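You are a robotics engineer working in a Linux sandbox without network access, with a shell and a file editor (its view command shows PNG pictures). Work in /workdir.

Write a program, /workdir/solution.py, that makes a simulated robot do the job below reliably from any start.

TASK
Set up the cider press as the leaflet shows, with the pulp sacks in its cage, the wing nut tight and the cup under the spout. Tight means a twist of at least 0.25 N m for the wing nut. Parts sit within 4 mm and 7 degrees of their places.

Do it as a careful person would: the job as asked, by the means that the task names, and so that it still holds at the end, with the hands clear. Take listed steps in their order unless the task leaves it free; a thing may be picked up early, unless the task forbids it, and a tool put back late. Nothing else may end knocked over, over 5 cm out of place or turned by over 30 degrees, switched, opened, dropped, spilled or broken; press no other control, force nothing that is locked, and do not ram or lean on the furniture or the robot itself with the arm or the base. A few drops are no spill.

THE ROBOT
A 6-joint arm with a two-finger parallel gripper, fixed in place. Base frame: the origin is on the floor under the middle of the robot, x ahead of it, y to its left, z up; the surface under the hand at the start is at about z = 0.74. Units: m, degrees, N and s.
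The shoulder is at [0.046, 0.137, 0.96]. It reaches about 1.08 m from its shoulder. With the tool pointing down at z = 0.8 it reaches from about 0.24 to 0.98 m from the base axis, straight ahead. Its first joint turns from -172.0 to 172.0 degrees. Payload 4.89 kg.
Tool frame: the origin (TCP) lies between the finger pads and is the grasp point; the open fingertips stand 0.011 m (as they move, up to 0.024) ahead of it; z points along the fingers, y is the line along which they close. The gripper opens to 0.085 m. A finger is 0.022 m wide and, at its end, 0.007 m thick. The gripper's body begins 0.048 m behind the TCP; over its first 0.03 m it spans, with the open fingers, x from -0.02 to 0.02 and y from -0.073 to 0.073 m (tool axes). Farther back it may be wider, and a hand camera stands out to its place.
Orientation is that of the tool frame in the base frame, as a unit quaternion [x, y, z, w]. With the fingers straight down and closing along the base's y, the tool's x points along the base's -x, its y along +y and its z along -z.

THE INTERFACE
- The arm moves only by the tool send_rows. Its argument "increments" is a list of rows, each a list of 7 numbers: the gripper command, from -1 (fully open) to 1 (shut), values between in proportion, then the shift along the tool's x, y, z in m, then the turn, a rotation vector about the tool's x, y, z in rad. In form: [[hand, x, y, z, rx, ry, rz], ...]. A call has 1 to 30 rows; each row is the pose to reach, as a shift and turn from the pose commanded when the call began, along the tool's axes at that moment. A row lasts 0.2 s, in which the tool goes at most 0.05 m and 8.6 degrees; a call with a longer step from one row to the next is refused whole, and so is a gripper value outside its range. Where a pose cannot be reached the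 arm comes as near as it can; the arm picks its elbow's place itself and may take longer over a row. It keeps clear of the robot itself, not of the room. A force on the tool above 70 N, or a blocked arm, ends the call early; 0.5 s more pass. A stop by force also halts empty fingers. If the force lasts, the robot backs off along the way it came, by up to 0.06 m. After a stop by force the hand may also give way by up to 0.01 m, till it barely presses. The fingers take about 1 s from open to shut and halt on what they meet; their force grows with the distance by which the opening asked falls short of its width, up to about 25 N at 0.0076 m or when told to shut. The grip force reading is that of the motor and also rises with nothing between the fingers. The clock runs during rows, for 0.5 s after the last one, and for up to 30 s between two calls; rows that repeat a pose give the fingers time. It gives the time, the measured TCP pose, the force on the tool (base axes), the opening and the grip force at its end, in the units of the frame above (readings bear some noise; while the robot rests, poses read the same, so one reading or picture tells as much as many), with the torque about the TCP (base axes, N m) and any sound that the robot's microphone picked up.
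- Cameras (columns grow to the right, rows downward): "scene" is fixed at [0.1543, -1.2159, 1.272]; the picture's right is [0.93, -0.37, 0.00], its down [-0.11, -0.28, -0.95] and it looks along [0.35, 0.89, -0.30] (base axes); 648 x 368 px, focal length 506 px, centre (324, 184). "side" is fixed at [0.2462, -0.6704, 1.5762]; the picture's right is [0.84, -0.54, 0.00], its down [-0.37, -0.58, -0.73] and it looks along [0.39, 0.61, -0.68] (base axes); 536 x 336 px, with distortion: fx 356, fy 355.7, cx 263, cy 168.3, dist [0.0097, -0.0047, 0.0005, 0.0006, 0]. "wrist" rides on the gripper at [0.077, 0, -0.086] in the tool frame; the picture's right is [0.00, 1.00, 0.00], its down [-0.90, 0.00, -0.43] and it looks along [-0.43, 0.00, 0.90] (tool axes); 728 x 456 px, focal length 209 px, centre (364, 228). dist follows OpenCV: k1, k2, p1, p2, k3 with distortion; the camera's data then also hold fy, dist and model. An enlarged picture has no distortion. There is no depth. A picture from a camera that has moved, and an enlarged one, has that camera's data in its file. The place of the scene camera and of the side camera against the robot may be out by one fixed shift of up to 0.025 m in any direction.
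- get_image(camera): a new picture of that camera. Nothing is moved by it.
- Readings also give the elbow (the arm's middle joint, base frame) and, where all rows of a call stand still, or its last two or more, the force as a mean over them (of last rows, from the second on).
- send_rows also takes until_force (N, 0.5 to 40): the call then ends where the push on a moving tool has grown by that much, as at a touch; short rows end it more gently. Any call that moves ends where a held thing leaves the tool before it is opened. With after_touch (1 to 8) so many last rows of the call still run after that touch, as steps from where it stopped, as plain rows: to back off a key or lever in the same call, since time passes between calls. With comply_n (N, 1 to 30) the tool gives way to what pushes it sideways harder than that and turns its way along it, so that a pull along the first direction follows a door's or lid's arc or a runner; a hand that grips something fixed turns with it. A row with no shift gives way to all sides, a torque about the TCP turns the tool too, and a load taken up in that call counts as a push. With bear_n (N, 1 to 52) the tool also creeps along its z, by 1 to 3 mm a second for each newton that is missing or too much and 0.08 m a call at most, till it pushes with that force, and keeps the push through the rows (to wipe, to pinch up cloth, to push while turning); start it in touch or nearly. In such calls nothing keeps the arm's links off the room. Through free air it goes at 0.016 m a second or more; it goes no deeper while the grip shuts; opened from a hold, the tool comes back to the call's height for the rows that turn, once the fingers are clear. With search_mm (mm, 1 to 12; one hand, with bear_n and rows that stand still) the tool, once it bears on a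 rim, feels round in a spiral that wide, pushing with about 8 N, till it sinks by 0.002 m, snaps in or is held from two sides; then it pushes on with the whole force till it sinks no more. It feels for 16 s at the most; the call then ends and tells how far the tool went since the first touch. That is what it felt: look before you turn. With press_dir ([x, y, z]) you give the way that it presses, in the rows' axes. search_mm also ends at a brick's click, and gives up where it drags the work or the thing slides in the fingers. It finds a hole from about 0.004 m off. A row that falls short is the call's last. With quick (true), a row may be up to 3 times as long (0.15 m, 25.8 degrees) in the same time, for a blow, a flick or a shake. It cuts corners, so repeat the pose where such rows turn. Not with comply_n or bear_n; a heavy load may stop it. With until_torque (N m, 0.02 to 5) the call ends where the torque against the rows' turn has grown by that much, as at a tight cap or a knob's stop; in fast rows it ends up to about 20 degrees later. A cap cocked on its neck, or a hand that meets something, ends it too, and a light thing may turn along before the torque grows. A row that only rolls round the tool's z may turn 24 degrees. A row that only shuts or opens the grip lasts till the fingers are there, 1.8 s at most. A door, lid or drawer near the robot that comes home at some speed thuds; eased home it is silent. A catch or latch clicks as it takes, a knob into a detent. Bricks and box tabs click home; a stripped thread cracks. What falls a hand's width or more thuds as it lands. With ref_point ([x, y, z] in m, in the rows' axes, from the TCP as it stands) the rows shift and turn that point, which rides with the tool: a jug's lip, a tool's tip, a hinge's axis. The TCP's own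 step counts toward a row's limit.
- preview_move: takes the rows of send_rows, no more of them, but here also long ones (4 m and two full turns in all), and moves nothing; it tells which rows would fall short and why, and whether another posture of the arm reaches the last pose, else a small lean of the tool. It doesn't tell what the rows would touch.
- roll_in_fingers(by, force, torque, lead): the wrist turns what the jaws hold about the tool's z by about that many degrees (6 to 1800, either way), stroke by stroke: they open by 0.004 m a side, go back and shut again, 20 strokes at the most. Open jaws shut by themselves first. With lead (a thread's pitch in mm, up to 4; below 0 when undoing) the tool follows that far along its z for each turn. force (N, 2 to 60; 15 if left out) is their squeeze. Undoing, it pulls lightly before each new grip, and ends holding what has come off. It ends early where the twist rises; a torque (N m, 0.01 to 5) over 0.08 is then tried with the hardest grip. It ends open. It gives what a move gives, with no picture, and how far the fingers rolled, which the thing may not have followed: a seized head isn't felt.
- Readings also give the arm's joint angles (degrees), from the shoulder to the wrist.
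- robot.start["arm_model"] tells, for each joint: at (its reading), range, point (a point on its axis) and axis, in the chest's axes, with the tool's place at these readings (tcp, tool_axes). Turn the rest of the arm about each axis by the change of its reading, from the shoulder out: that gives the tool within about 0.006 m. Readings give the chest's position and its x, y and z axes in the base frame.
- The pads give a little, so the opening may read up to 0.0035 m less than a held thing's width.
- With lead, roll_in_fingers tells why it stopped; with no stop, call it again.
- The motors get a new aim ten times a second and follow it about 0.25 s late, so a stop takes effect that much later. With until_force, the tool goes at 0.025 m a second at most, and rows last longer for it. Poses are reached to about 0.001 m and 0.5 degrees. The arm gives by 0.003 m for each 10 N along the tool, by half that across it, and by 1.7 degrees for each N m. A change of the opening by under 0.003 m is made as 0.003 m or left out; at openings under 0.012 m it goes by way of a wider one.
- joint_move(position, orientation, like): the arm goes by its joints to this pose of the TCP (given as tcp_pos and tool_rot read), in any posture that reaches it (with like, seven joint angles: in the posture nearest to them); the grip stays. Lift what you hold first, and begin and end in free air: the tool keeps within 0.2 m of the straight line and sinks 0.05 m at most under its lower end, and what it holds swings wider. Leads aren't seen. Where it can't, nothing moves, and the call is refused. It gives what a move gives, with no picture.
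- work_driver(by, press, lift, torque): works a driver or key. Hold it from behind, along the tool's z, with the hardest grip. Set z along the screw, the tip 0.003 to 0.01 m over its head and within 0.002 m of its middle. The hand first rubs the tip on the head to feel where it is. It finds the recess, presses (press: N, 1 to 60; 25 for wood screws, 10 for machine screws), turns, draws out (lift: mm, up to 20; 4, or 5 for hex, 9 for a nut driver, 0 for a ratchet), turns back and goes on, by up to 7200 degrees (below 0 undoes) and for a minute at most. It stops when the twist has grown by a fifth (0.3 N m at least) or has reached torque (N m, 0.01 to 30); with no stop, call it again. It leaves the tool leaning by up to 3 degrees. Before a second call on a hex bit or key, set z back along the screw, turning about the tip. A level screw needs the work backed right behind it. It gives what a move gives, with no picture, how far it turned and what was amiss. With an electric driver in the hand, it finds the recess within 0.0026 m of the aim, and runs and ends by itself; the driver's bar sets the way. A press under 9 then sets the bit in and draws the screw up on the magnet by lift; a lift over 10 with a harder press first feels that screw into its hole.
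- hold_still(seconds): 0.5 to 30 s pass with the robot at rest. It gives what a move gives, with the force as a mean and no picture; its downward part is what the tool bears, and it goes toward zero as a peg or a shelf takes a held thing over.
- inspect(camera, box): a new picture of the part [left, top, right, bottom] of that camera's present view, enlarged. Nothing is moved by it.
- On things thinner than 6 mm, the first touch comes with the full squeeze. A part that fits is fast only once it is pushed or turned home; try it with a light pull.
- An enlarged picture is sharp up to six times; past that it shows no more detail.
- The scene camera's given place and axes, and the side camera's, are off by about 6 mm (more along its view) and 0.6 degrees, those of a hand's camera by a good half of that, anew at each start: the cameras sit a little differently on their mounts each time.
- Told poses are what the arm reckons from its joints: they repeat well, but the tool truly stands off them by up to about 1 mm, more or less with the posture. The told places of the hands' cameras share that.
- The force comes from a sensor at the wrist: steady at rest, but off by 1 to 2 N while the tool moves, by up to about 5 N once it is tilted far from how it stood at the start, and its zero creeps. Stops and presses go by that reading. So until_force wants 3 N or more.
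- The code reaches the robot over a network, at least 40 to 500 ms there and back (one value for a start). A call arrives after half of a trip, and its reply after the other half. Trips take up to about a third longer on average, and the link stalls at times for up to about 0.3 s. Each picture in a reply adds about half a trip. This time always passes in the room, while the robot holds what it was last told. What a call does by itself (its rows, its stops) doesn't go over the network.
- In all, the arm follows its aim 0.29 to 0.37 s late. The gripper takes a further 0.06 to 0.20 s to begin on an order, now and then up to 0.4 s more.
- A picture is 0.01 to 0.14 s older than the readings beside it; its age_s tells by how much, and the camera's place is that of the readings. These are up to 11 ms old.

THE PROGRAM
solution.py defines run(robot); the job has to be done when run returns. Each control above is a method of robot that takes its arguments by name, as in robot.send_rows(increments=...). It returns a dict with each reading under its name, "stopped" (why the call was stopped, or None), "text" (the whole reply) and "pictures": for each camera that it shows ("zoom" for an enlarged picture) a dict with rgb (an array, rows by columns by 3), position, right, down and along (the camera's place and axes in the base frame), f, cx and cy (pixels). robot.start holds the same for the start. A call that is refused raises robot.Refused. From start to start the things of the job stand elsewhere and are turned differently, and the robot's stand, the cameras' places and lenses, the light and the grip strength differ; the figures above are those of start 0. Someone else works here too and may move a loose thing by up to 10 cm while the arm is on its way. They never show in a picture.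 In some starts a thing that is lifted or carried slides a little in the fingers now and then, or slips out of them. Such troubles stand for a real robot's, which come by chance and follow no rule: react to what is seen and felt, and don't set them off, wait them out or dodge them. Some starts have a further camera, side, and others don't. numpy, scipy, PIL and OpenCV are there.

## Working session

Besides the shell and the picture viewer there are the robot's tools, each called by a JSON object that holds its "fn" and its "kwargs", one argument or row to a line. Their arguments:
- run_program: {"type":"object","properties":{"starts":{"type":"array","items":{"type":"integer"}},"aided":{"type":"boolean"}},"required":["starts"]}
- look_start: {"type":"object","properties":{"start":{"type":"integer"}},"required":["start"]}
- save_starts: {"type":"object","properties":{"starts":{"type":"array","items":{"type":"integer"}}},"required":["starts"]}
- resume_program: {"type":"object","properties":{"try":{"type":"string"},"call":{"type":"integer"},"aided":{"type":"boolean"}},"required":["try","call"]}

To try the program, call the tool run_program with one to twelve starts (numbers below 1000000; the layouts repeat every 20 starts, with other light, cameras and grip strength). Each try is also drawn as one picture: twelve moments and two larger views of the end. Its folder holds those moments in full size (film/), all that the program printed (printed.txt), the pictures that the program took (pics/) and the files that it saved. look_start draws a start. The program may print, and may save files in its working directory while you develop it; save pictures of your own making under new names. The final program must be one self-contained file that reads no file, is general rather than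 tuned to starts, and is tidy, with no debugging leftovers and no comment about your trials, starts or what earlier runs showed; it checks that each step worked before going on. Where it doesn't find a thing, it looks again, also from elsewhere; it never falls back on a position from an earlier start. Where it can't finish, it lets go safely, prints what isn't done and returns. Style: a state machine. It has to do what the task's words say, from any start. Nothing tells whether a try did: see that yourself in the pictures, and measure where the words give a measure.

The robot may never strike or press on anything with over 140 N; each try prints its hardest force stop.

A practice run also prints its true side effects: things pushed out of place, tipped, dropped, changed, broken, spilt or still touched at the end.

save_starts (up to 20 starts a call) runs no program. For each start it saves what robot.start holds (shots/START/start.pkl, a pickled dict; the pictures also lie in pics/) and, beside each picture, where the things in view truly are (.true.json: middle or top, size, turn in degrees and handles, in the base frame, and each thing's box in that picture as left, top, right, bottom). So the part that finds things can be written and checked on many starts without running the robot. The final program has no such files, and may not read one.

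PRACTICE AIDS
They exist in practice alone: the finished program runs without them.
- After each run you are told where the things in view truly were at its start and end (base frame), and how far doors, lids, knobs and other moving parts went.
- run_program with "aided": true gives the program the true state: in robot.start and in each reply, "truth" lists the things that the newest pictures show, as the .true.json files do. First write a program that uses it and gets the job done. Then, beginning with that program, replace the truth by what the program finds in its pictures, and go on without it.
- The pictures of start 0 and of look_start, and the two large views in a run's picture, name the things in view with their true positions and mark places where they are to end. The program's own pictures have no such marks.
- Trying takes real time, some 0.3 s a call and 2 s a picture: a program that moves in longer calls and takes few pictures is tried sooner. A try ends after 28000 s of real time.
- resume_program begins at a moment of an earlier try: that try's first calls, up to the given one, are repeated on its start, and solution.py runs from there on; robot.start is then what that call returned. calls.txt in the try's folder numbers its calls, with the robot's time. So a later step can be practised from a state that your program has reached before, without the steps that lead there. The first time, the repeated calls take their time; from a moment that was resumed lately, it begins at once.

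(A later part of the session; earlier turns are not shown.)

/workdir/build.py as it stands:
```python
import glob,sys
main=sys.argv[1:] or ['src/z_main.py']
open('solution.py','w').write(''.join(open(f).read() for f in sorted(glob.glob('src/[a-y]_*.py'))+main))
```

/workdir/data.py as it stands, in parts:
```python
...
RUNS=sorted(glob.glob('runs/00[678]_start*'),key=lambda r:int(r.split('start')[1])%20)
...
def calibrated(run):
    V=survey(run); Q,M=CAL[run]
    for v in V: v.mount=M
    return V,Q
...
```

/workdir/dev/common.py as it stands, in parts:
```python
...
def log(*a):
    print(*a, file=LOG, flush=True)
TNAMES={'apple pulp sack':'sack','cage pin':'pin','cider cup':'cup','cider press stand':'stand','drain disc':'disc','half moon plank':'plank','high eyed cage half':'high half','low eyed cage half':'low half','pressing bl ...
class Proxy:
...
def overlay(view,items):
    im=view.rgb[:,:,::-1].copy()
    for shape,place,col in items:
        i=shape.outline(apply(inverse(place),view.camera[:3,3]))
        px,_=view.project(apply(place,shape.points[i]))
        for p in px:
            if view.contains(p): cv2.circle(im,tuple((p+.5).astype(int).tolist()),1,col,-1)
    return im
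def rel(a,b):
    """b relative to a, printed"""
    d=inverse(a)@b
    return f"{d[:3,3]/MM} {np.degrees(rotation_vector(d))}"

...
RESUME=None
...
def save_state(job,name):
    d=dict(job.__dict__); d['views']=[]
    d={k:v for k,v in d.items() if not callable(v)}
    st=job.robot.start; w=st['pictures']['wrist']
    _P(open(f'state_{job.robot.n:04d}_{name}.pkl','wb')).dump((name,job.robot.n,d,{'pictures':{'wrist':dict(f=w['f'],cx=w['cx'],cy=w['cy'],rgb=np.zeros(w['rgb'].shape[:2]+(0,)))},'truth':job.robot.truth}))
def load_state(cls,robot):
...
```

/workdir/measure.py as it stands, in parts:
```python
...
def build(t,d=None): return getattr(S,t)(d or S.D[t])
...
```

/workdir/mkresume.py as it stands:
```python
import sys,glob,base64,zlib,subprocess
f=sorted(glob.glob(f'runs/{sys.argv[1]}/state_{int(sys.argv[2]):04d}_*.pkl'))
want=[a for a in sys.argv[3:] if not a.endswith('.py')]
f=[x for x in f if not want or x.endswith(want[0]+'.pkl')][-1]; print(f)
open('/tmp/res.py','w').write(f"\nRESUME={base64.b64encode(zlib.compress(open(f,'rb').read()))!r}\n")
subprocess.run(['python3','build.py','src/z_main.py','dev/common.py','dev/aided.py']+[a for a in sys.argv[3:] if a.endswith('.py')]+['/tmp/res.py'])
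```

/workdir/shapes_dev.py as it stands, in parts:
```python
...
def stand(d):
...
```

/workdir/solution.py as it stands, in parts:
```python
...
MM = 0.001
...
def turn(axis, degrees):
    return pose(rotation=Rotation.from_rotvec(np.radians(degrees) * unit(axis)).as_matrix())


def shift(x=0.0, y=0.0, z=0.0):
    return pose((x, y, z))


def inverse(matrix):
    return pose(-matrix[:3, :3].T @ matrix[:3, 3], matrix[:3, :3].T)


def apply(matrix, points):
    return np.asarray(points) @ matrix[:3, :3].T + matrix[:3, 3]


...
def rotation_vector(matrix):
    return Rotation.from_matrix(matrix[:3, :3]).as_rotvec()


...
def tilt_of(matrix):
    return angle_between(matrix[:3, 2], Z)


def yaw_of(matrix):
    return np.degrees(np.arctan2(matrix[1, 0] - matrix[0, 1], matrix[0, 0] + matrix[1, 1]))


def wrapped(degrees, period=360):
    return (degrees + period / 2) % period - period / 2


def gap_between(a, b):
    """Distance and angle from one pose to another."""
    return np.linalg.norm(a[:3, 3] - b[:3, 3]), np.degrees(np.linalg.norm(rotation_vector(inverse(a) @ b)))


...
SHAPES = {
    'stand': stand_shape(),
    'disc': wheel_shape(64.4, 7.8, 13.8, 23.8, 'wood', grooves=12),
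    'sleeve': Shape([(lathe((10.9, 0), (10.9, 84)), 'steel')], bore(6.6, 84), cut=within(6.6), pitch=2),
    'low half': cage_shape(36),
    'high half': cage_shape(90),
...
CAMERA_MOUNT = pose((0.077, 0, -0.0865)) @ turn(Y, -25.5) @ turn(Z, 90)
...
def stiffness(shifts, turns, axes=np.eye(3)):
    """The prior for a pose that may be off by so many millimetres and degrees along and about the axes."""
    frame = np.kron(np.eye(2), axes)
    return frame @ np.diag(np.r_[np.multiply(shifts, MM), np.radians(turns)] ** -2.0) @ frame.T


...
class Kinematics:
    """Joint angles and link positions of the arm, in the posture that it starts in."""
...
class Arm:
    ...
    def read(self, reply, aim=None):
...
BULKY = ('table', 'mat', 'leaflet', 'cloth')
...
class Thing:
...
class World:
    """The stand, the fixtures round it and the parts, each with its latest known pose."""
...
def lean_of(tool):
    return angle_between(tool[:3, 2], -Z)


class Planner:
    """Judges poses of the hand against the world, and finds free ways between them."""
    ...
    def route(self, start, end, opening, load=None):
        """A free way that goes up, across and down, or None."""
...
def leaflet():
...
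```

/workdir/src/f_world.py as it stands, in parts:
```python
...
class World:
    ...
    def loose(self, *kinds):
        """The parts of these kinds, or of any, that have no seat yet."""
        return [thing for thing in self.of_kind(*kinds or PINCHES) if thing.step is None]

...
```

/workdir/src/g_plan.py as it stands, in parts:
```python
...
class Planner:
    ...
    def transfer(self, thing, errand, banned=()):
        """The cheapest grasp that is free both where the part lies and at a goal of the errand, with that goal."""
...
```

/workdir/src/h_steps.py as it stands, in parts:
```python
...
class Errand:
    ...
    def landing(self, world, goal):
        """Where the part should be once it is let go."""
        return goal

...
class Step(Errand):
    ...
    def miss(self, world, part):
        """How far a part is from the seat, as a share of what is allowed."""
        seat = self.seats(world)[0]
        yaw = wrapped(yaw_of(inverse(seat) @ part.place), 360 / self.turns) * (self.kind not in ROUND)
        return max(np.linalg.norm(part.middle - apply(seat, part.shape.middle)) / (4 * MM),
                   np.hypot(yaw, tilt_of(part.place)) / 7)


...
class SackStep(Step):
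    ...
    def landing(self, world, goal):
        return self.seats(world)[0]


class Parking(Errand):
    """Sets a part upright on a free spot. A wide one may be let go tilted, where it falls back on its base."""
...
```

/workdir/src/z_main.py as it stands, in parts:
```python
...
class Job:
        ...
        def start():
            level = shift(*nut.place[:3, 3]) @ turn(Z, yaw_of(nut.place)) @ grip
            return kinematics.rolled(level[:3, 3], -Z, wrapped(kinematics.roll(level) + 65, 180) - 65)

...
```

```bash
cd /workdir && cat > dev/log.py <<'EOF'
def nearest_truth(robot,kind,middle):
    tr=[x for x in robot.last if TNAMES.get(x['name'])==kind]
    return min(tr,key=lambda x:np.linalg.norm(x['centre']-middle)) if tr else None
def vs_truth(robot,thing):
    x=nearest_truth(robot,thing.kind,thing.middle)
    return f"| truth d{(thing.middle-x['centre'])/MM} yaw {wrapped(yaw_of(thing.place)-x['yaw']-90,360/SYMMETRY[thing.kind]):.0f} tilt {tilt_of(thing.place):.0f}/{x['tilt']}" if x else ''
_recognition=recognition
LAST=[]
def recognition(views,kind,place,others,**o):
    r=_recognition(views,kind,place,others,**o); LAST.append((views,kind,r)); del LAST[:-2]
    return r
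def snap(name,views,kind,place):
    cv2.imwrite(name,np.hstack([overlay(v,[(SHAPES[kind],place,(0,255,0))]) for v in views]))
class Dev(Job):
    STOP=None
    def confirm(self,thing,views,*a,**o):
        before=thing.place; ok=super().confirm(thing,views,*a,**o); place,sc=LAST[-1][2]
        log(f'>  fit#{self.robot.n} {thing.kind} x{len(views)} {sc:.2f} {"" if ok else "NO "}moved {(apply(place,thing.shape.middle)-apply(before,thing.shape.middle))/MM} {gap_between(before,place)[1]:.0f}deg',vs_truth(self.robot,thing))
        snap(f'fit_{self.robot.n:04d}_{len(views)}.jpg',views,thing.kind,place)
        return ok
    def renew(self,sweeps):
        old=list(self.world.things); super().renew(sweeps)
        self.robot.last=self.robot.last+self.robot.truth
        log('>  found',' '.join(f"{t.kind}{np.round(t.middle/MM).astype(int).tolist()}/{tilt_of(t.place):.0f}" for t in self.world.things if t not in old))
        for i,s in enumerate(sweeps): cv2.imwrite(f'scan_{self.robot.n:04d}_{i}.jpg',np.hstack([overlay(v,[(t.shape,t.place,(0,255,0)) for t in self.world.things if t.kind not in BULKY]) for v in s.views]))
    def measure_hold(self):
        before=self.grasp.tool; ok=super().measure_hold(); m=self.part.shape.middle
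        log(f'>  hold#{self.robot.n} {LAST[0][2][1]:.2f}/{LAST[1][2][1]:.2f} {"" if ok else "NO "}shift {(apply(inverse(self.grasp.tool),m)-apply(inverse(before),m))/MM} turn {np.degrees(rotation_vector(inverse(self.grasp.tool)@before))} gap {self.arm.opening/MM:.1f}',vs_truth(self.robot,self.part))
        snap(f'hold_{self.robot.n:04d}.jpg',LAST[0][0],self.part.kind,self.part.place)
        return ok
    def stand_in_place(self):
        global fit
        f=fit; keep=[]
        fit=lambda *a,**k:(keep.append(f(*a,**k)),keep[-1])[1]
        try: ok=super().stand_in_place()
        finally: fit=f
        log(f'>  stand {keep[0][1]:.2f} {rel(self.world.stand.place,keep[0][0])}')
        return ok
    def lower(self,tool):
        h=super().lower(tool); log(f'>  lower#{self.robot.n} {h/MM:.1f} F{self.arm.force}'); return h
    def survey(self):
        st=[x for x in self.robot.truth if 'stand' in x['name']]
        log('>  mount',rel(CAMERA_MOUNT,self.arm.mount),st and (apply(self.world.stand.place,(-.0325,0,0))-(*st[0]['centre'][:2],.74))/MM)
        return super().survey()
    def take(self):
        log(f'>  grasp lean {lean_of(self.part.place@self.grasp.tool):.0f}/{lean_of(self.goal@self.grasp.tool):.0f} at {self.grasp.tool[:3,3]/MM} {type(self.errand).__name__}')
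        return super().take()
    def check(self):
        r=super().check()
        x=nearest_truth(self.robot,self.part.kind,self.part.middle); st=nearest_truth(self.robot,'stand',self.part.middle) or ([x for x in self.robot.truth if 'stand' in x['name']]+[None])[0]
        if x and st:
            S=shift(*st['centre'][:2],.74)@turn(Z,st['yaw']+90)@shift(.0325); seat=S@self.step.seat
            log(f">> {self.step.name}: miss {self.step.miss(self.world,self.part):.2f} TRUE {apply(inverse(S),x['centre'])/MM-apply(self.step.seat,self.part.shape.middle)/MM} yaw {0 if self.part.kind in ROUND else wrapped(x['yaw']+90-yaw_of(seat),360/self.step.turns):.0f} tilt {x['tilt']} t{self.robot.t:.0f}")
        return r
    def attempt(self,state):
        log(f'== {state.__name__} {self.step.name} #{self.robot.n} t{self.robot.t:.0f}')
        if state.__name__ not in ('next_step','plan','take','set_down','report'): save_state(self,state.__name__)
        if self.STOP==(state.__name__,self.step.kind): return None
        return super().attempt(state)
    def run(self,state=None):
        state=state or self.find_stand
        while state: state=self.attempt(state)
_print=print
def print(*a): log('>>!',*a); _print(*a)
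def run(robot):
    job,state=load_state(Dev,Proxy(robot)) if RESUME else (Dev(Proxy(robot)),None)
    try: job.run(state)
    except Exception:
        log(traceback.format_exc()); print(job.step.name, traceback.format_exc()[-300:])
EOF
sed -i "s#dev/aided.py#dev/log.py#" mkresume.py
cat > b.sh <<'EOF'
python3 build.py src/z_main.py dev/common.py dev/log.py "$@" && python3 -c "compile(open('solution.py').read(),'s','exec')"
EOF
cat > t6.py <<'EOF'
from data import *
import sys
np.set_printoptions(precision=1,suppress=True,linewidth=160)
GT=pickle.load(open('gt.pkl','rb'))
t=time.time()
def world_of(run):
    V,Q=calibrated(run); W=World(Q)
    for side,vs in ((-1,V[6:9]),(1,V[9:12])):
        P,sc=fit(vs,SHAPES['mat'],Q@shift(-.02,side*.29),reaches=(25,12,5,2),prior=stiffness((30,30,.01),(.05,.05,5)))
        W.things+=[Thing('mat',P),Thing('leaflet' if side<0 else 'cloth',P)]
    for n,P,sc,x in GT[run]:
        if n=='pin':
            P=shift(*x['centre'][:2],.752)
            W.things.append(Thing('holder',P))
        W.things.append(Thing(n,P))
    return W
if __name__=='__main__':
  for run in RUNS:
    s=int(run.split('start')[1])%20
    if str(s) not in sys.argv[1:]: continue
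    K=Kinematics(pickle.load(open(f'shots/{s}/start.pkl','rb')))
    W=world_of(run); PL=Planner(W,K); line=f'{s}: '; t=time.time()
    for st in leaflet():
        th=W.loose(st.kind)[0]
        for er in (st,None,st):
            er=er or Parking(W,th)
            r=PL.transfer(th,er)
            if r:
                g,goal=r; a,b=th.place@g.tool,goal@g.tool
                ro=PL.route(a,b,g.width,(th,g))
                line+=f"{st.kind[:4] if er is st else f'PARK tilt{tilt_of(goal):.0f} {apply(inverse(W.stand.place),goal[:3,3])/MM}'} {lean_of(a):.0f}/{lean_of(b):.0f}{'' if ro else ' NOROUTE'} "
                th.place=er.landing(W,goal)
                if er is st: break
            else: line+=f'{st.kind[:4]} NONE '
        th.step=st
    print(line,round(time.time()-t),flush=True)
EOF
export OMP_NUM_THREADS=1 OPENBLAS_NUM_THREADS=1; (timeout 500 python3 -u t6.py 0 5 9 > /tmp/o0 2>&1 & timeout 500 python3 -u t6.py 17 18 19 > /tmp/o1 2>&1; wait); cat /tmp/o0 /tmp/o1
```

```text
0: disc 40/40 slee 0/0 low  10/10 high 20/20 pin 30/30 pin 30/30 sack NONE PARK tilt24 [-232.6  137.3    6.2] 35/66 sack 0/10 sack 6/20 plan 1/0 plan 0/0 bloc 23/30 bloc 29/30 plat 12/0 nut 1/0 cup 10/10  17
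5: disc 40/40 slee 0/0 low  10/10 high 20/20 pin 30/30 pin 30/30 sack NONE PARK tilt24 [  12.  -245.5   34.1] 20/66 sack 0/10 sack 0/20 plan 1/0 plan 1/0 bloc 18/30 bloc 29/30 plat 13/0 nut 9/10 cup 11/10  13
9: disc 40/40 slee 0/0 low  11/10 high 10/10 pin 30/30 pin 30/30 sack NONE PARK tilt24 [-236.5  168.3    2.6] 24/66 sack 0/10 sack 1/10 plan 2/0 plan 1/0 bloc 31/30 bloc 30/30 plat 2/0 nut 7/10 cup 11/10  13
17: disc 40/40 slee 1/0 low  10/10 high 20/20 pin 30/30 pin 30/30 sack NONE PARK tilt24 [-55.1 268.2  17.3] 36/66 sack 0/10 sack 8/20 plan 9/10 plan 1/0 bloc 30/30 bloc 29/30 plat 1/0 nut 8/10 cup 10/10  17
18: disc 39/40 slee 0/0 low  10/10 high 10/10 pin 30/30 pin 30/30 sack NONE PARK tilt24 [-262.9  369.8   22.7] 32/66 sack 0/10 sack 6/20 plan 0/0 plan 1/0 bloc 29/30 bloc 30/30 plat 2/0 nut 2/0 cup 10/10  14
19: disc 39/40 slee 1/0 low  10/10 high 10/10 pin 30/30 pin 30/30 sack NONE PARK tilt24 [-92.6 276.7  17.3] 35/66 sack 0/10 sack 2/20 plan 0/0 plan 0/0 bloc 31/30 bloc 30/30 plat 1/0 nut 2/0 cup 9/10  13
```

```bash
cd /workdir && sh b.sh
```

```text
(no output)
```

{"fn": "run_program", "kwargs": {
  "starts": [40,42],
  "aided": true
}}

```text
start 40: the program crashed; ended at 0 s after 0 calls; force stops 0; side effects: none; picture: runs/016_start40/film.png
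truly, at the start (base frame, m): cider press stand middle [0.661, 0.045, 0.863], turned -91.0 degrees; drain disc middle [0.755, -0.161, 0.764], turned -90.0 degrees; spindle sleeve middle [0.707, 0.276, 0.794], turned 112.0 degrees; low eyed cage half middle [0.754, 0.404, 0.802], turned -87.0 degrees; high eyed cage half middle [0.637, 0.398, 0.802], turned -87.0 degrees; cage pin middle [0.794, 0.224, 0.798], turned -87.0 degrees; apple pulp sack middle [0.448, 0.427, 0.78], turned 3.0 degrees; half moon plank middle [0.614, -0.162, 0.767], turned -90.0 degrees; pressing block middle [0.534, -0.162, 0.765], turned 0.0 degrees; cage pin middle [0.744, 0.222, 0.798], turned -87.0 degrees; apple pulp sack middle [0.435, 0.212, 0.763], turned -65.0 degrees; half moon plank middle [0.613, -0.328, 0.767], turned -90.0 degrees; pressing block middle [0.486, -0.294, 0.76], turned -36.0 degrees; thrust plate middle [0.772, -0.427, 0.759], turned -54.0 degrees; cider cup middle [0.633, 0.236, 0.776], turned 19.0 degrees; wing nut middle [0.68, -0.38, 0.768], turned 91.0 degrees
truly, at the end (base frame, m): cider press stand middle [0.661, 0.045, 0.863], turned -91.0 degrees; drain disc middle [0.755, -0.161, 0.764], turned -90.0 degrees; spindle sleeve middle [0.707, 0.276, 0.794], turned 112.0 degrees; low eyed cage half middle [0.754, 0.404, 0.802], turned -87.0 degrees; high eyed cage half middle [0.637, 0.398, 0.802], turned -87.0 degrees; cage pin middle [0.794, 0.224, 0.798], turned -87.0 degrees; apple pulp sack middle [0.448, 0.427, 0.78], turned 3.0 degrees; half moon plank middle [0.614, -0.162, 0.767], turned -90.0 degrees; pressing block middle [0.534, -0.162, 0.765], turned 0.0 degrees; cage pin middle [0.744, 0.222, 0.798], turned -87.0 degrees; apple pulp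 sack middle [0.435, 0.212, 0.763], turned -65.0 degrees; half moon plank middle [0.613, -0.328, 0.767], turned -90.0 degrees; pressing block middle [0.486, -0.294, 0.76], turned -36.0 degrees; thrust plate middle [0.772, -0.427, 0.759], turned -54.0 degrees; cider cup middle [0.633, 0.236, 0.776], turned 19.0 degrees; wing nut middle [0.68, -0.38, 0.768], turned 91.0 degrees
Traceback (most recent call last):
  File "solution.py", line 1863, in run
    try: job.run(state)
         ~~~~~~~^^^^^^^
  File "solution.py", line 1858, in run
    while state: state=self.attempt(state)
                       ~~~~~~~~~~~~^^^^^^^
  File "solution.py", line 1852, in attempt
    log(f'== {state.__name__} {self.step.name} #{self.robot.n} t{self.robot.t:.0f}')
    ~~~^^^^^^^^^^^^^^^^^^^^^^^^^^^^^^^^^^^^^^^^^^^^^^^^^^^^^^^^^^^^^^^^^^^^^^^^^^^^^
  File "solution.py", line 1738, in log
    print(*a, file=LOG, flush=True)
    ~~~~~^^^^^^^^^^^^^^^^^^^^^^^^^^
TypeError: print() got an unexpected keyword argument 'file'

During handling of the above exception, another exception occurred:

Traceback (most recent call last):
  File "solution.py", line 1865, in run
    log(traceback.format_exc()); print(job.step.name, traceback.format_exc()[-300:])
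    ~~~^^^^^^^^^^^^^^^^^^^^^^^^
  File "solution.py", line 1738, in log
    print(*a, file=LOG, flush=True)
    ~~~~~^^^^^^^^^^^^^^^^^^^^^^^^^^
TypeError: print() got an unexpected keyword argument 'file'

start 42: the program crashed; ended at 0 s after 0 calls; force stops 0; side effects: none; picture: runs/016_start42/film.png
truly, at the start (base frame, m): cider press stand middle [0.611, 0.053, 0.863], turned -90.0 degrees; drain disc middle [0.685, -0.135, 0.764], turned -178.0 degrees; spindle sleeve middle [0.627, 0.234, 0.794], turned 168.0 degrees; low eyed cage half middle [0.725, 0.344, 0.802], turned -80.0 degrees; high eyed cage half middle [0.602, 0.39, 0.802], turned -90.0 degrees; cage pin middle [0.75, 0.208, 0.798], turned -90.0 degrees; apple pulp sack middle [0.422, 0.485, 0.781], turned -8.0 degrees; half moon plank middle [0.564, -0.162, 0.767], turned -90.0 degrees; pressing block middle [0.484, -0.162, 0.765], turned 0.0 degrees; cage pin middle [0.7, 0.208, 0.798], turned -90.0 degrees; apple pulp sack middle [0.449, 0.271, 0.785], turned -13.0 degrees; half moon plank middle [0.564, -0.328, 0.767], turned -90.0 degrees; pressing block middle [0.474, -0.417, 0.763], turned -42.0 degrees; thrust plate middle [0.73, -0.33, 0.763], turned -90.0 degrees; cider cup middle [0.575, 0.21, 0.776], turned -90.0 degrees; wing nut middle [0.64, -0.33, 0.768], turned -90.0 degrees
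truly, at the end (base frame, m): cider press stand middle [0.611, 0.053, 0.863], turned -90.0 degrees; drain disc middle [0.685, -0.135, 0.764], turned -178.0 degrees; spindle sleeve middle [0.627, 0.234, 0.794], turned 168.0 degrees; low eyed cage half middle [0.725, 0.344, 0.802], turned -80.0 degrees; high eyed cage half middle [0.602, 0.39, 0.802], turned -90.0 degrees; cage pin middle [0.75, 0.208, 0.798], turned -90.0 degrees; apple pulp sack middle [0.422, 0.485, 0.781], turned -8.0 degrees; half moon plank middle [0.564, -0.162, 0.767], turned -90.0 degrees; pressing block middle [0.484, -0.162, 0.765], turned 0.0 degrees; cage pin middle [0.7, 0.208, 0.798], turned -90.0 degrees; apple pulp sack middle [0.449, 0.271, 0.785], turned -13.0 degrees; half moon plank middle [0.564, -0.328, 0.767], turned -90.0 degrees; pressing block middle [0.474, -0.417, 0.763], turned -42.0 degrees; thrust plate middle [0.73, -0.33, 0.763], turned -90.0 degrees; cider cup middle [0.575, 0.21, 0.776], turned -90.0 degrees; wing nut middle [0.64, -0.33, 0.768], turned -90.0 degrees
Traceback (most recent call last):
  File "solution.py", line 1863, in run
    try: job.run(state)
         ~~~~~~~^^^^^^^
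  File "solution.py", line 1858, in run
    while state: state=self.attempt(state)
                       ~~~~~~~~~~~~^^^^^^^
  File "solution.py", line 1852, in attempt
    log(f'== {state.__name__} {self.step.name} #{self.robot.n} t{self.robot.t:.0f}')
    ~~~^^^^^^^^^^^^^^^^^^^^^^^^^^^^^^^^^^^^^^^^^^^^^^^^^^^^^^^^^^^^^^^^^^^^^^^^^^^^^
  File "solution.py", line 1738, in log
    print(*a, file=LOG, flush=True)
    ~~~~~^^^^^^^^^^^^^^^^^^^^^^^^^^
TypeError: print() got an unexpected keyword argument 'file'

During handling of the above exception, another exception occurred:

Traceback (most recent call last):
  File "solution.py", line 1865, in run
    log(traceback.format_exc()); print(job.step.name, traceback.format_exc()[-300:])
    ~~~^^^^^^^^^^^^^^^^^^^^^^^^
  File "solution.py", line 1738, in log
    print(*a, file=LOG, flush=True)
    ~~~~~^^^^^^^^^^^^^^^^^^^^^^^^^^
TypeError: print() got an unexpected keyword argument 'file'
```

```bash
cd /workdir && sed -i "s/    print(\*a, file=LOG, flush=True)/    LOG.write(' '.join(map(str,a))+'\\\\n'); LOG.flush()/" dev/common.py && grep -n -A1 "def log" dev/common.py && sh b.sh && wc -l solution.py src/*; pip list 2>/dev/null | grep -i -E "flake|lint|codestyle"
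```

```text
7:def log(*a):
8-    LOG.write(' '.join(map(str,a))+'\n'); LOG.flush()
  1865 solution.py
    87 src/a_head.py
   123 src/b_solid.py
    34 src/c_hand.py
    97 src/c_models.py
   191 src/d_vision.py
   161 src/e_arm.py
   107 src/f_world.py
   180 src/g_find.py
   170 src/g_plan.py
   127 src/h_steps.py
   453 src/z_main.py
  3595 total
```

{"fn": "run_program", "kwargs": {
  "starts": [40,42],
  "aided": true
}}

```text
start 40: the program ran to its end; ended at 1321 s after 815 calls; force stops 0; side effects: none; picture: runs/017_start40/film.png
truly, at the start (base frame, m): cider press stand middle [0.661, 0.045, 0.863], turned -91.0 degrees; drain disc middle [0.755, -0.161, 0.764], turned -90.0 degrees; spindle sleeve middle [0.707, 0.276, 0.794], turned 112.0 degrees; low eyed cage half middle [0.754, 0.404, 0.802], turned -87.0 degrees; high eyed cage half middle [0.637, 0.398, 0.802], turned -87.0 degrees; cage pin middle [0.794, 0.224, 0.798], turned -87.0 degrees; apple pulp sack middle [0.448, 0.427, 0.78], turned 3.0 degrees; half moon plank middle [0.614, -0.162, 0.767], turned -90.0 degrees; pressing block middle [0.534, -0.162, 0.765], turned 0.0 degrees; cage pin middle [0.744, 0.222, 0.798], turned -87.0 degrees; apple pulp sack middle [0.435, 0.212, 0.763], turned -65.0 degrees; half moon plank middle [0.613, -0.328, 0.767], turned -90.0 degrees; pressing block middle [0.486, -0.294, 0.76], turned -36.0 degrees; thrust plate middle [0.772, -0.427, 0.759], turned -54.0 degrees; cider cup middle [0.633, 0.236, 0.776], turned 19.0 degrees; wing nut middle [0.68, -0.38, 0.768], turned 91.0 degrees
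truly, at the end (base frame, m): cider press stand middle [0.661, 0.045, 0.863], turned -91.0 degrees; drain disc middle [0.692, 0.044, 0.842], turned -63.0 degrees; spindle sleeve middle [0.692, 0.044, 0.896], turned 70.0 degrees; low eyed cage half middle [0.728, 0.041, 0.88], turned -91.0 degrees; high eyed cage half middle [0.659, 0.044, 0.88], turned 88.0 degrees; cage pin middle [0.54, 0.268, 0.758], turned -170.0 degrees; apple pulp sack middle [0.447, 0.426, 0.78], turned 3.0 degrees; half moon plank middle [0.614, -0.162, 0.767], turned -90.0 degrees; pressing block middle [0.534, -0.162, 0.765], turned 0.0 degrees; cage pin middle [0.744, 0.222, 0.798], turned -87.0 degrees; apple pulp sack middle [0.435, 0.212, 0.763], turned -65.0 degrees; half moon plank middle [0.613, -0.328, 0.767], turned -90.0 degrees; pressing block middle [0.486, -0.294, 0.76], turned -36.0 degrees; thrust plate middle [0.772, -0.427, 0.759], turned -54.0 degrees; cider cup middle [0.633, 0.237, 0.776], turned 19.0 degrees; wing nut middle [0.68, -0.38, 0.768], turned 91.0 degrees
high-eyed cage half: there is no free way
high-eyed cage half: there is no free way
high-eyed cage half: there is no free way
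high-eyed cage half: there is no free way
high-eyed cage half: there is no free way
high-eyed cage half: there is no free way
high-eyed cage half: there is no free way
left cage pin: the part catches on its way down
left cage pin: the part catches on its way down
left cage pin: the part catches on its way down
left cage pin: the part catches on its way down
left cage pin: the part catches on its way down
left cage pin: the part catches on its way down
left cage pin: the part catches on its way down
left cage pin: the part catches on its way down
Not done: the left cage pin is not in place; the right cage pin is not in place; the far pulp sack is not in place; the near pulp sack is not in place; the far plank is not in place; the near plank is not in place; the left block is not in place; the right block is not in place; the thrust plate is not in place; the wing nut is not in place; the cup is not in place; the wing nut is not tight

start 42: the program ran to its end; ended at 1444 s after 854 calls; force stops 0; side effects: none; picture: runs/017_start42/film.png
truly, at the start (base frame, m): cider press stand middle [0.611, 0.053, 0.863], turned -90.0 degrees; drain disc middle [0.685, -0.135, 0.764], turned -178.0 degrees; spindle sleeve middle [0.627, 0.234, 0.794], turned 168.0 degrees; low eyed cage half middle [0.725, 0.344, 0.802], turned -80.0 degrees; high eyed cage half middle [0.602, 0.39, 0.802], turned -90.0 degrees; cage pin middle [0.75, 0.208, 0.798], turned -90.0 degrees; apple pulp sack middle [0.422, 0.485, 0.781], turned -8.0 degrees; half moon plank middle [0.564, -0.162, 0.767], turned -90.0 degrees; pressing block middle [0.484, -0.162, 0.765], turned 0.0 degrees; cage pin middle [0.7, 0.208, 0.798], turned -90.0 degrees; apple pulp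 sack middle [0.449, 0.271, 0.785], turned -13.0 degrees; half moon plank middle [0.564, -0.328, 0.767], turned -90.0 degrees; pressing block middle [0.474, -0.417, 0.763], turned -42.0 degrees; thrust plate middle [0.73, -0.33, 0.763], turned -90.0 degrees; cider cup middle [0.575, 0.21, 0.776], turned -90.0 degrees; wing nut middle [0.64, -0.33, 0.768], turned -90.0 degrees
truly, at the end (base frame, m): cider press stand middle [0.581, -0.24, 0.873], turned -19.0 degrees; drain disc middle [0.591, -0.209, 0.851], turned -78.0 degrees; spindle sleeve middle [0.592, -0.21, 0.905], turned -132.0 degrees; low eyed cage half middle [0.603, -0.177, 0.888], turned -20.0 degrees; high eyed cage half middle [0.579, -0.243, 0.903], turned 161.0 degrees; cage pin middle [0.675, -0.236, 0.912], turned -74.0 degrees; apple pulp sack middle [0.608, -0.169, 0.881], turned -23.0 degrees; half moon plank middle [0.581, -0.239, 0.933], turned 160.0 degrees; pressing block middle [0.566, -0.201, 0.944], turned 160.0 degrees; cage pin middle [0.511, -0.179, 0.918], turned -7.0 degrees; apple pulp sack middle [0.572, -0.246, 0.883], turned 156.0 degrees; half moon plank middle [0.602, -0.178, 0.931], turned -19.0 degrees; pressing block middle [0.616, -0.219, 0.944], turned 161.0 degrees; thrust plate middle [0.592, -0.208, 0.968], turned 18.0 degrees; cider cup middle [0.527, -0.279, 0.792], turned -87.0 degrees; wing nut middle [0.592, -0.207, 0.995], turned -29.0 degrees
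wing nut: the part has been moved
cup: the stand has been moved
cup: the hand has met something
cup: the hand has met something
cup: the hand has met something
cup: the hand has met something
cup: the hand has met something
cup: the hand has met something
cup: the hand has met something
Not done: the cup is not in place; the far pulp sack is off its seat; the near pulp sack is off its seat
```

```bash
cd /workdir; grep -E '^(>|==)' runs/017_start42/log.txt | grep -v -E '^== (next_step|plan|take|set_down|carry|check |locate)' | cut -c1-190 | head -175
```

```text
== find_stand drain disc #0 t0
== survey drain disc #22 t36
>  mount [ 3.1 -0.9 -4.6] [-0.2  0.2  0.3] [ 0.3 -0.3 -0.5]
>  found disc[686, -135, 764]/1 plate[731, -331, 762]/1 high half[602, 390, 803]/1 low half[725, 345, 803]/0 plank[565, -328, 766]/2 plank[565, -162, 766]/1 sack[423, 486, 782]/12 sack[450, 
>  fit#47 disc x2 0.62 moved [-0.2 -0.3 -0.8] 1deg | truth d[ 1.1 -0.4 -0.6] yaw -1 tilt 1/0
>  grasp lean 39/40 at [-11.4   0.   34.7] Step
>  fit#51 disc x1 0.48 moved [ 2.4 -0.6  0.4] 2deg | truth d[ 3.5 -0.9 -0.2] yaw 1 tilt 0/0
>  fit#51 disc x3 0.58 moved [-0.2 -0.1  1.6] 1deg | truth d[ 0.9 -0.5  1. ] yaw -1 tilt 0/0
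>  hold#56 0.33/0.32 shift [-0.3  0.3 -0.1] turn [-0.2  0.1  0.4] gap 28.1 | truth d[1.4 0.2 0.8] yaw -1 tilt 0/0
>  hold#62 0.33/0.32 shift [-0.  -0.   0.1] turn [ 0.1 -0.   0. ] gap 28.1 | truth d[1.5 0.6 1.5] yaw -1 tilt 1/0
>  stand 0.63 [0.9 0.5 0. ] [0.1 0.  1.7]
>  lower#67 4.9 F[ 0.9 -0.3  2.4]
>  fit#77 disc x2 0.66 moved [0.1 0.2 1.8] 0deg | truth d[1.  0.1 1.2] yaw -1 tilt 0/0
>> drain disc: miss 0.46 TRUE [-0.5  0.   0.1] yaw 1 tilt 0 t149
>  fit#84 sleeve x2 0.60 moved [ 0.2 -0.9 -0.4] 8deg | truth d[ 0.9 -0.5  0.2] yaw -2 tilt 0/0
>  grasp lean 0/0 at [-0.   0.  90.1] Step
>  fit#87 sleeve x1 0.65 moved [ 0.5  0.5 -0. ] 2deg | truth d[1.4 0.  0.2] yaw 0 tilt 0/0
>  fit#87 sleeve x3 0.60 moved [0.1 0.3 0.4] 6deg | truth d[ 0.9 -0.2  0.5] yaw -1 tilt 0/0
>  hold#92 0.60/0.59 shift [-0.2  0.  -0.2] turn [ 0.2 -0.4 -0.5] gap 20.4 | truth d[0.6 0.2 0.3] yaw -2 tilt 0/0
>  hold#97 0.37/0.37 shift [ 0.  -0.  -0.1] turn [ 0.1 -0.1 -0.7] gap 20.4 | truth d[0.6 0.1 0.5] yaw -0 tilt 0/0
>  stand 0.79 [0.1 0.5 0.1] [ 0.2 -0.1 -0.1]
>  lower#102 4.3 F[0.3 0.4 0.1]
>  fit#111 sleeve x2 0.34 moved [-0.5 -0.3  0.5] 5deg | truth d[ 0.4 -0.3 -0.1] yaw -1 tilt 0/0
>> spindle sleeve: miss 0.20 TRUE [-0.5  0.   0. ] yaw 0 tilt 0 t200
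>  fit#117 low half x2 0.59 moved [-0.5 -0.3 -0.3] 0deg | truth d[-0.4  0.4  0.4] yaw -0 tilt 0/0
>  grasp lean 10/10 at [ 69.8  -3.2 101.8] Step
>  fit#120 low half x1 0.37 moved [ 0.1 -0.8  0. ] 1deg | truth d[-0.3 -0.4  0.4] yaw -0 tilt 0/0
>  fit#120 low half x3 0.56 moved [-0.  -0.   0.1] 0deg | truth d[-0.4  0.4  0.5] yaw -0 tilt 0/0
>  hold#125 0.28/0.33 shift [-0.1 -0.5 -0.4] turn [ 0.4  0.2 -0.3] gap 10.8 | truth d[ 0.2 -0.6 -0.3] yaw -0 tilt 1/1
>  hold#131 0.35/0.38 shift [-0.2  0.1 -0.1] turn [-0.  -0.2  0. ] gap 10.8 | truth d[ 0.2 -0.5 -0. ] yaw -0 tilt 0/0
>  stand 0.57 [ 0.2 -0.4  0.2] [ 0.2 -0.3  0.2]
>  lower#135 0.3 F[-0.6 -0.4 -0.9]
>  lower#138 3.8 F[ 0.1  0.4 -0.4]
>  fit#147 low half x2 0.46 moved [ 0.3 -0.1  0.3] 0deg | truth d[ 0.1 -0.  -0.3] yaw 0 tilt 0/0
>> low-eyed cage half: miss 0.09 TRUE [0.6 0.  0. ] yaw 0 tilt 0 t256
>  fit#153 high half x2 0.60 moved [-0.5 -0.8 -0.4] 1deg | truth d[-0.1 -0.4  0.3] yaw -0 tilt 0/0
>  grasp lean 20/20 at [ 69.8   6.2 102.6] Step
>  fit#156 high half x1 0.54 moved [-0.2  0.5 -0. ] 0deg | truth d[-0.3  0.1  0.3] yaw 0 tilt 0/0
>  fit#156 high half x3 0.57 moved [-0.   0.1  0.1] 0deg | truth d[-0.1 -0.3  0.4] yaw -0 tilt 0/0
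>  hold#161 0.45/0.48 shift [-0.6  0.4 -0.6] turn [-0.3  0.1  1.2] gap 11.3 | truth d[0.6 0.3 0.5] yaw -0 tilt 0/1
>  hold#168 0.46/0.49 shift [0. 0. 0.] turn [-0.1  0.1 -0.1] gap 11.3 | truth d[ 1.5 -0.4  0.5] yaw 0 tilt 0/1
>  stand 0.71 [0.8 0.1 0.2] [ 0.2 -0.3 -0.2]
>  lower#173 0.2 F[-0.1  0.2 -0.9]
>  lower#176 4.6 F[-0.6 -0.3  0.4]
>  fit#185 high half x2 0.39 moved [ 1.3 -0.1  0.3] 0deg | truth d[ 2.2 -0.1 -0.2] yaw 0 tilt 0/0
>> high-eyed cage half: miss 0.33 TRUE [-0.5 -0.   0. ] yaw 0 tilt 0 t319
>  fit#191 pin x2 0.65 moved [-0.6 -0.7  0. ] 5deg | truth d[ 0.3 -0.2  0.2] yaw -2 tilt 2/2
>  grasp lean 28/30 at [ 0.   9.1 99.5] PinStep
>  fit#194 pin x1 0.83 moved [-0.4 -0.1  0.1] 0deg | truth d[-0.1 -0.3  0.3] yaw -2 tilt 2/2
>  fit#194 pin x3 0.66 moved [ 0.1  0.  -0.2] 7deg | truth d[ 0.4 -0.2 -0. ] yaw 2 tilt 2/2
>  hold#199 0.42/0.56 shift [ 0.1  0.  -0.5] turn [0.  0.1 0. ] gap 13.9 | truth d[ 1.  -0.4 -0.6] yaw 1 tilt 2/2
>  hold#204 0.63/0.64 shift [0.2 0.  0.1] turn [ 0.3 -0.4  0.4] gap 13.9 | truth d[ 0.9 -0.7 -0.2] yaw 1 tilt 0/1
>  stand 0.69 [ 0.  -0.1  0.1] [ 0.1 -0.2  0. ]
>  lower#209 4.0 F[ 0.2  1.2 -1.3]
>  fit#218 pin x2 0.42 moved [0.6 0.4 0.5] 7deg | truth d[ 0.8  0.3 -0.6] yaw -2 tilt 1/1
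>> left cage pin: miss 0.51 TRUE [1.5 0.2 0.3] yaw 0 tilt 1 t371
>  fit#224 pin x2 0.66 moved [ 0.4 -1.2 -1.6] 7deg | truth d[ 0.6 -0.3  0.2] yaw 1 tilt 2/2
>  grasp lean 30/30 at [ 7.9 -4.6 99.5] PinStep
>  fit#227 pin x1 0.63 moved [-0.3  0.3  0.1] 0deg | truth d[0.3 0.  0.3] yaw 1 tilt 2/2
>  fit#227 pin x3 0.65 moved [ 0.  -0.  -0.1] 14deg | truth d[ 0.6 -0.3  0.2] yaw 2 tilt 2/2
>  hold#232 0.69/0.62 shift [-0.   0.1  0.2] turn [ 0.9 -0.2  1.1] gap 13.9 | truth d[ 1.2 -0.7  0.7] yaw 1 tilt 0/2
>  hold#238 0.58/0.55 shift [0.5 0.2 0.4] turn [-0.6  1.1 -0.7] gap 13.9 | truth d[0.6 0.4 0.4] yaw 1 tilt 1/2
>  stand 0.71 [0.9 0.4 0.1] [ 0.2 -0.2 -0.4]
>  lower#243 3.8 F[-1.1  0.   1.7]
>  fit#252 pin x2 0.21 moved [ 0.1 -0.1 -0.7] 4deg | truth d[ 0.6  0.2 -1.3] yaw 2 tilt 0/0
>> right cage pin: miss 0.46 TRUE [ 1.5 -0.2  0.3] yaw 0 tilt 0 t423
>  fit#258 sack x2 0.31 moved [-0.4 -0.8  0.2] 0deg | truth d[0.5 0.  1.5] yaw -1 tilt 13/13
>  grasp lean 7/20 at [ 37.6 -25.8  76.5] SackStep
>  fit#262 sack x1 0.59 moved [-0.2  0.6 -0.1] 0deg | truth d[0.2 0.6 1.4] yaw -1 tilt 13/13
>  fit#262 sack x3 0.37 moved [-0.   0.1 -0.3] 0deg | truth d[0.4 0.1 1.2] yaw -1 tilt 13/13
>  hold#267 0.46/0.45 shift [-0.2  0.6 -0.1] turn [ 1.1 -1.2  0.1] gap 43.2 | truth d[0.9 0.1 0.8] yaw -1 tilt 15/13
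>  hold#272 0.54/0.50 shift [ 0.1  0.3 -0. ] turn [-0.6 -0.3 -0.2] gap 43.2 | truth d[ 1.2 -1.2  1.4] yaw -0 tilt 9/11
>  stand 0.56 [0.8 0.1 0.1] [ 0.2 -0.2 -0.2]
>  lower#277 0.2 F[-0.4 -0.1 -1.1]
>  fit#286 sack x2 0.25 moved [ 6.4 -3.  -0.1] 3deg | truth d[ 1.5 -0.9 -0.7] yaw -0 tilt 0/0
>> far pulp sack: miss 1.76 TRUE [ 5.3 -2.   0. ] yaw -3 tilt 0 t475
>  fit#292 sack x2 0.35 moved [-0.3 -0.6  0.1] 1deg | truth d[0.7 0.5 0.7] yaw -0 tilt 12/13
>  grasp lean 12/10 at [ 37.6 -23.   75. ] SackStep
>  fit#296 sack x1 0.50 moved [0.8 0.1 0.3] 1deg | truth d[1.5 0.7 1. ] yaw -0 tilt 13/13
>  fit#296 sack x3 0.39 moved [ 0.3 -0.1  0.1] 0deg | truth d[1.  0.4 0.8] yaw -0 tilt 12/13
>  hold#301 0.29/0.37 shift [-0.1  0.4 -0.2] turn [ 0.3 -1.  -0.6] gap 43.7 | truth d[ 1.6 -0.4  1.2] yaw 0 tilt 13/13
>  hold#306 0.54/0.49 shift [ 0.2  0.4 -0. ] turn [-0.7 -0.3 -0.5] gap 43.7 | truth d[0.5 0.1 1. ] yaw 1 tilt 10/11
>  stand 0.70 [ 0.4 -0.3  0.1] [-0.  -0.2 -0.2]
>  lower#311 -0.2 F[ 0.1  0.4 -3. ]
>  fit#320 sack x2 0.47 moved [-1.5  5.6  2.5] 5deg | truth d[ 2.2 -0.4  1.9] yaw -0 tilt 3/0
>> near pulp sack: miss 1.58 TRUE [-3.3  6.   0. ] yaw -4 tilt 0 t528
>  fit#326 plank x2 0.59 moved [-0.2 -0.5  1.6] 2deg | truth d[ 1.1 -0.7  0.4] yaw -0 tilt 0/0
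>  grasp lean 0/0 at [42.2  0.  40.3] Step
>  fit#330 plank x1 0.57 moved [ 0.1 -0.3 -0.1] 1deg | truth d[ 1.2 -0.9  0.3] yaw -1 tilt 1/0
>  fit#330 plank x3 0.57 moved [ 0.1 -0.1 -0.1] 0deg | truth d[ 1.2 -0.8  0.3] yaw -0 tilt 0/0
>  hold#335 0.58/0.49 shift [-0.2  0.1  1.4] turn [ 0.1 -0.   0.1] gap 13.9 | truth d[ 1.8 -0.5 -0.6] yaw -1 tilt 0/0
>  hold#341 0.49/0.49 shift [-0.1  0.  -0. ] turn [-0.   0.  -0.1] gap 13.9 | truth d[ 2.  -0.  -0.8] yaw -0 tilt 0/0
>  stand 0.65 [0.2 0.2 0. ] [ 0.1 -0.  -0.2]
>  lower#346 3.0 F[-0.3 -0.8  0.7]
>  fit#355 plank x2 0.61 moved [0.  0.1 0.2] 0deg | truth d[ 1.4  0.3 -0.4] yaw 0 tilt 0/0
>> far plank: miss 0.05 TRUE [-0.9  0.   0. ] yaw 0 tilt 0 t578
>  fit#361 plank x2 0.52 moved [-0.4 -1.1  1.4] 1deg | truth d[ 1.1 -0.8  0.2] yaw -0 tilt 0/0
>  grasp lean 0/0 at [42.2 -0.  40.3] Step
>  grasp lean 10/10 at [45.4 -0.  41.8] Step
>  grasp lean 10/10 at [39.   0.  41.8] Step
>  grasp lean 20/20 at [48.5 -0.  42.6] Step
>  grasp lean 30/30 at [51.3 -0.  42.5] Step
>  grasp lean 20/20 at [35.9  0.  42.6] Step
>  grasp lean 40/40 at [54.  -0.  41.7] Step
>  grasp lean 50/50 at [56.2 -0.  40. ] Step
>  grasp lean 0/0 at [42.2  0.  40.3] Parking
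>  fit#373 plank x1 0.60 moved [ 0.  -0.1 -0.1] 0deg | truth d[ 1.1 -0.9  0.1] yaw -0 tilt 0/0
>  fit#373 plank x3 0.54 moved [ 0. -0. -0.] 0deg | truth d[ 1.1 -0.8  0.2] yaw -0 tilt 0/0
>  hold#378 0.54/0.49 shift [0.5 0.  0.4] turn [-0.1  0.2  0.1] gap 13.9 | truth d[ 1.5 -0.7  0. ] yaw -0 tilt 0/0
>  hold#384 0.47/0.42 shift [-0.1 -0.1  0.1] turn [-0.4  0.2 -0.1] gap 13.9 | truth d[1.2 1.1 0. ] yaw -0 tilt 1/0
>  lower#387 5.7 F[-0.1  0.2  1.1]
>  fit#396 plank x2 0.53 moved [-0.2 -0.3  1.9] 0deg | truth d[ 1.5  0.4 -0.6] yaw -0 tilt 0/0
>  grasp lean 0/0 at [42.2 -0.  40.3] Step
>  fit#400 plank x1 0.58 moved [-0.3 -0.7 -0. ] 0deg | truth d[ 1.2 -0.4 -0.6] yaw -0 tilt 0/0
>  fit#400 plank x3 0.52 moved [-0.1 -0.1  0.4] 0deg | truth d[ 1.4  0.2 -0.2] yaw -0 tilt 0/0
>  hold#405 0.58/0.57 shift [-0.4  0.2 -0.2] turn [-0.5  1.5  0.3] gap 13.9 | truth d[ 1.  -0.2  0.7] yaw 0 tilt 2/0
>  hold#411 0.53/0.52 shift [ 0.1 -0.1  0.1] turn [ 0.9 -0.8 -0.6] gap 13.9 | truth d[ 1.2 -0.2  0.4] yaw 0 tilt 1/2
>  stand 0.64 [0.9 0.1 0.2] [ 0.1 -0.3 -0.2]
>  lower#416 4.2 F[0.  0.5 0.3]
>  fit#425 plank x2 0.57 moved [-0.5  0.2  1.1] 1deg | truth d[-0.   0.4  0.6] yaw -1 tilt 1/0
>> near plank: miss 0.32 TRUE [-0.1 -0.   0. ] yaw 0 tilt 0 t680
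>  fit#431 block x2 0.62 moved [-0.  -0.6 -1. ] 0deg | truth d[ 1.2 -0.6 -0.6] yaw -0 tilt 1/0
>  grasp lean 30/30 at [28.9 -0.  43.7] Step
>  fit#435 block x1 0.49 moved [ 0.2 -1.7 -0. ] 0deg | truth d[ 1.3 -2.3 -0.7] yaw 0 tilt 0/0
>  fit#435 block x3 0.53 moved [-0.  -0.2  0.5] 0deg | truth d[ 1.1 -0.7 -0.1] yaw -0 tilt 0/0
>  hold#440 0.33/0.27 shift [-3.1 -0.7 -4.1] turn [ 0.8 -6.   0.9] gap 25.9 | truth d[ 0.4 -1.6  4.6] yaw -2 tilt 6/0
>  hold#446 0.39/0.21 shift [1.2 0.8 5.2] turn [-0.4  6.6 -1.1] gap 25.9 | truth d[ 2.9  0.  -0.4] yaw 0 tilt 7/7
>  stand 0.56 [ 0.7 -0.2  0.1] [ 0.1 -0.1 -0.4]
>  lower#451 4.2 F[ 0.6 -0.4  1.4]
>  fit#460 block x2 0.51 moved [-2.  -0.2  0.6] 1deg | truth d[-0.1 -0.7 -0.1] yaw -0 tilt 1/0
>> left block: miss 0.53 TRUE [-1.5  0.6  0.1] yaw 0 tilt 0 t734
>  fit#466 block x2 0.40 moved [ 0.4 -0.7  0.5] 2deg | truth d[ 0.8 -0.8 -0.5] yaw -1 tilt 12/14
>  grasp lean 20/30 at [28.9 -0.  43.7] Step
>  fit#470 block x1 0.44 moved [-1.1 -0.4 -0.2] 2deg | truth d[-0.3 -1.2 -0.7] yaw -1 tilt 13/14
>  fit#470 block x3 0.40 moved [-0.3  0.2  0.2] 1deg | truth d[ 0.5 -0.6 -0.3] yaw -1 tilt 13/14
>  hold#475 0.44/0.37 shift [-1.4 -0.4  1.6] turn [ 1.8  0.4 -0.5] gap 25.9 | truth d[-1.3 -2.2 -0.5] yaw -1 tilt 14/14
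>  hold#480 0.38/0.38 shift [-0. -0. -0.] turn [ 0.2 -0.2 -0.1] gap 25.9 | truth d[ 3.3 -0.1 -0.1] yaw 0 tilt 0/0
>  stand 0.51 [0.9 0.1 0. ] [ 0.1  0.1 -0.2]
>  lower#485 4.0 F[ 0.3 -0.5  1.5]
>  fit#494 block x2 0.56 moved [-1.8 -0.9  0.7] 1deg | truth d[ 1.1 -0.1  0.2] yaw 0 tilt 1/0
>> right block: miss 0.54 TRUE [-2.5 -0.6  0.1] yaw 0 tilt 0 t789
>  fit#500 plate x2 0.62 moved [-0.7 -0.2  1.3] 1deg | truth d[ 0.5 -0.8  0.7] yaw -0 tilt 0/0
>  grasp lean 0/0 at [-0.   0.  31.9] Step
>  fit#504 plate x1 0.63 moved [ 0.3  0.  -0.1] 1deg | truth d[ 0.8 -0.7  0.7] yaw -1 tilt 0/0
>  fit#504 plate x3 0.62 moved [ 0.1 -0.   0.1] 2deg | truth d[ 0.6 -0.8  0.8] yaw -2 tilt 0/0
>  hold#509 0.59/0.59 shift [0.2 0.1 0.2] turn [-0.5 -0.4  0. ] gap 31.7 | truth d[ 1.  -0.4  0.3] yaw -2 tilt 1/1
>  hold#515 0.54/0.53 shift [-0.1  0.1 -0.1] turn [0.1 0.2 0.2] gap 31.7 | truth d[0.9 0.3 0.5] yaw -2 tilt 1/1
>  stand 0.61 [0.7 0.2 0.1] [ 0.1 -0.1 -0.1]
>  lower#520 4.3 F[-0.5  0.1 -1.8]
>  fit#529 plate x2 0.55 moved [0.2 0.1 1.6] 3deg | truth d[1.1 0.4 0.9] yaw -0 tilt 1/0
>> thrust plate: miss 0.40 TRUE [-0.5  0.   0.1] yaw 0 tilt 0 t840
>  fit#535 nut x2 0.51 moved [-0.5 -0.4  1.5] 2deg | truth d[ 0.7 -0.8  0.1] yaw -0 tilt 1/0
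>  grasp lean 1/0 at [-0.   0.  28.4] Step
>  fit#539 nut x1 0.00 NO moved [-1.7 -6.9  0.2] 0deg | truth d[ 16.7 -65.8   0.1] yaw 7 tilt 1/0
>>! wing nut: the part has been moved
== recover wing nut #539 t854
== recheck_stand wing nut #541 t859
>  fit#553 nut x2 0.00 NO moved [-3.2  4.4 -3. ] 6deg | truth d[ 16.7 -65.8   0.1] yaw 7 tilt 1/0
== search wing nut #553 t875
>  found nut[625, -266, 769]/0
>  fit#568 nut x2 0.52 moved [-0.1  0.3 -0.8] 0deg | truth d[ 0.7 -0.6  0. ] yaw -0 tilt 0/0
>  grasp lean 0/0 at [-0.  -0.  28.4] Step
>  fit#572 nut x1 0.58 moved [ 0.1 -0.5 -0.1] 1deg | truth d[ 0.8 -1.1 -0. ] yaw -0 tilt 1/0
>  fit#572 nut x3 0.53 moved [ 0.  -0.1  0.1] 0deg | truth d[ 0.7 -0.7  0.1] yaw -0 tilt 1/0
>  hold#577 0.60/0.54 shift [-0.3  0.2  0.2] turn [ 0.3 -0.9 -0.3] gap 31.9 | truth d[ 1.5 -0.5  0.5] yaw -0 tilt 1/0
>  hold#582 0.46/0.41 shift [-0.1 -0.   0.1] turn [0.2 0.4 0. ] gap 31.9 | truth d[ 1.4 -0.2  0.4] yaw -0 tilt 0/2
>  stand 0.68 [0.5 0.2 0.1] [ 0.1 -0.2 -0.1]
>  lower#586 4.0 F[-0.7 -0.3 -3.1]
>  fit#594 nut x2 0.46 moved [-0.6 -0.3  0.4] 0deg | truth d[ 0.4  0.  -0.4] yaw -0 tilt 0/0
>> wing nut: miss 0.19 TRUE [-0.5  0.   0.3] yaw 0 tilt 0 t934
== tighten wing nut #594 t934
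>  fit#597 nut x1 0.47 moved [-0.2 -0.   0.1] 0deg | truth d[ 0.2 -0.  -0.3] yaw -0 tilt 0/0
== tighten wing nut #604 t962
>  fit#607 nut x1 0.54 moved [ 0.4 -0.3  0.9] 0deg | truth d[ 0.5 -0.3  1. ] yaw 0 tilt 0/0
== tighten wing nut #614 t985
```

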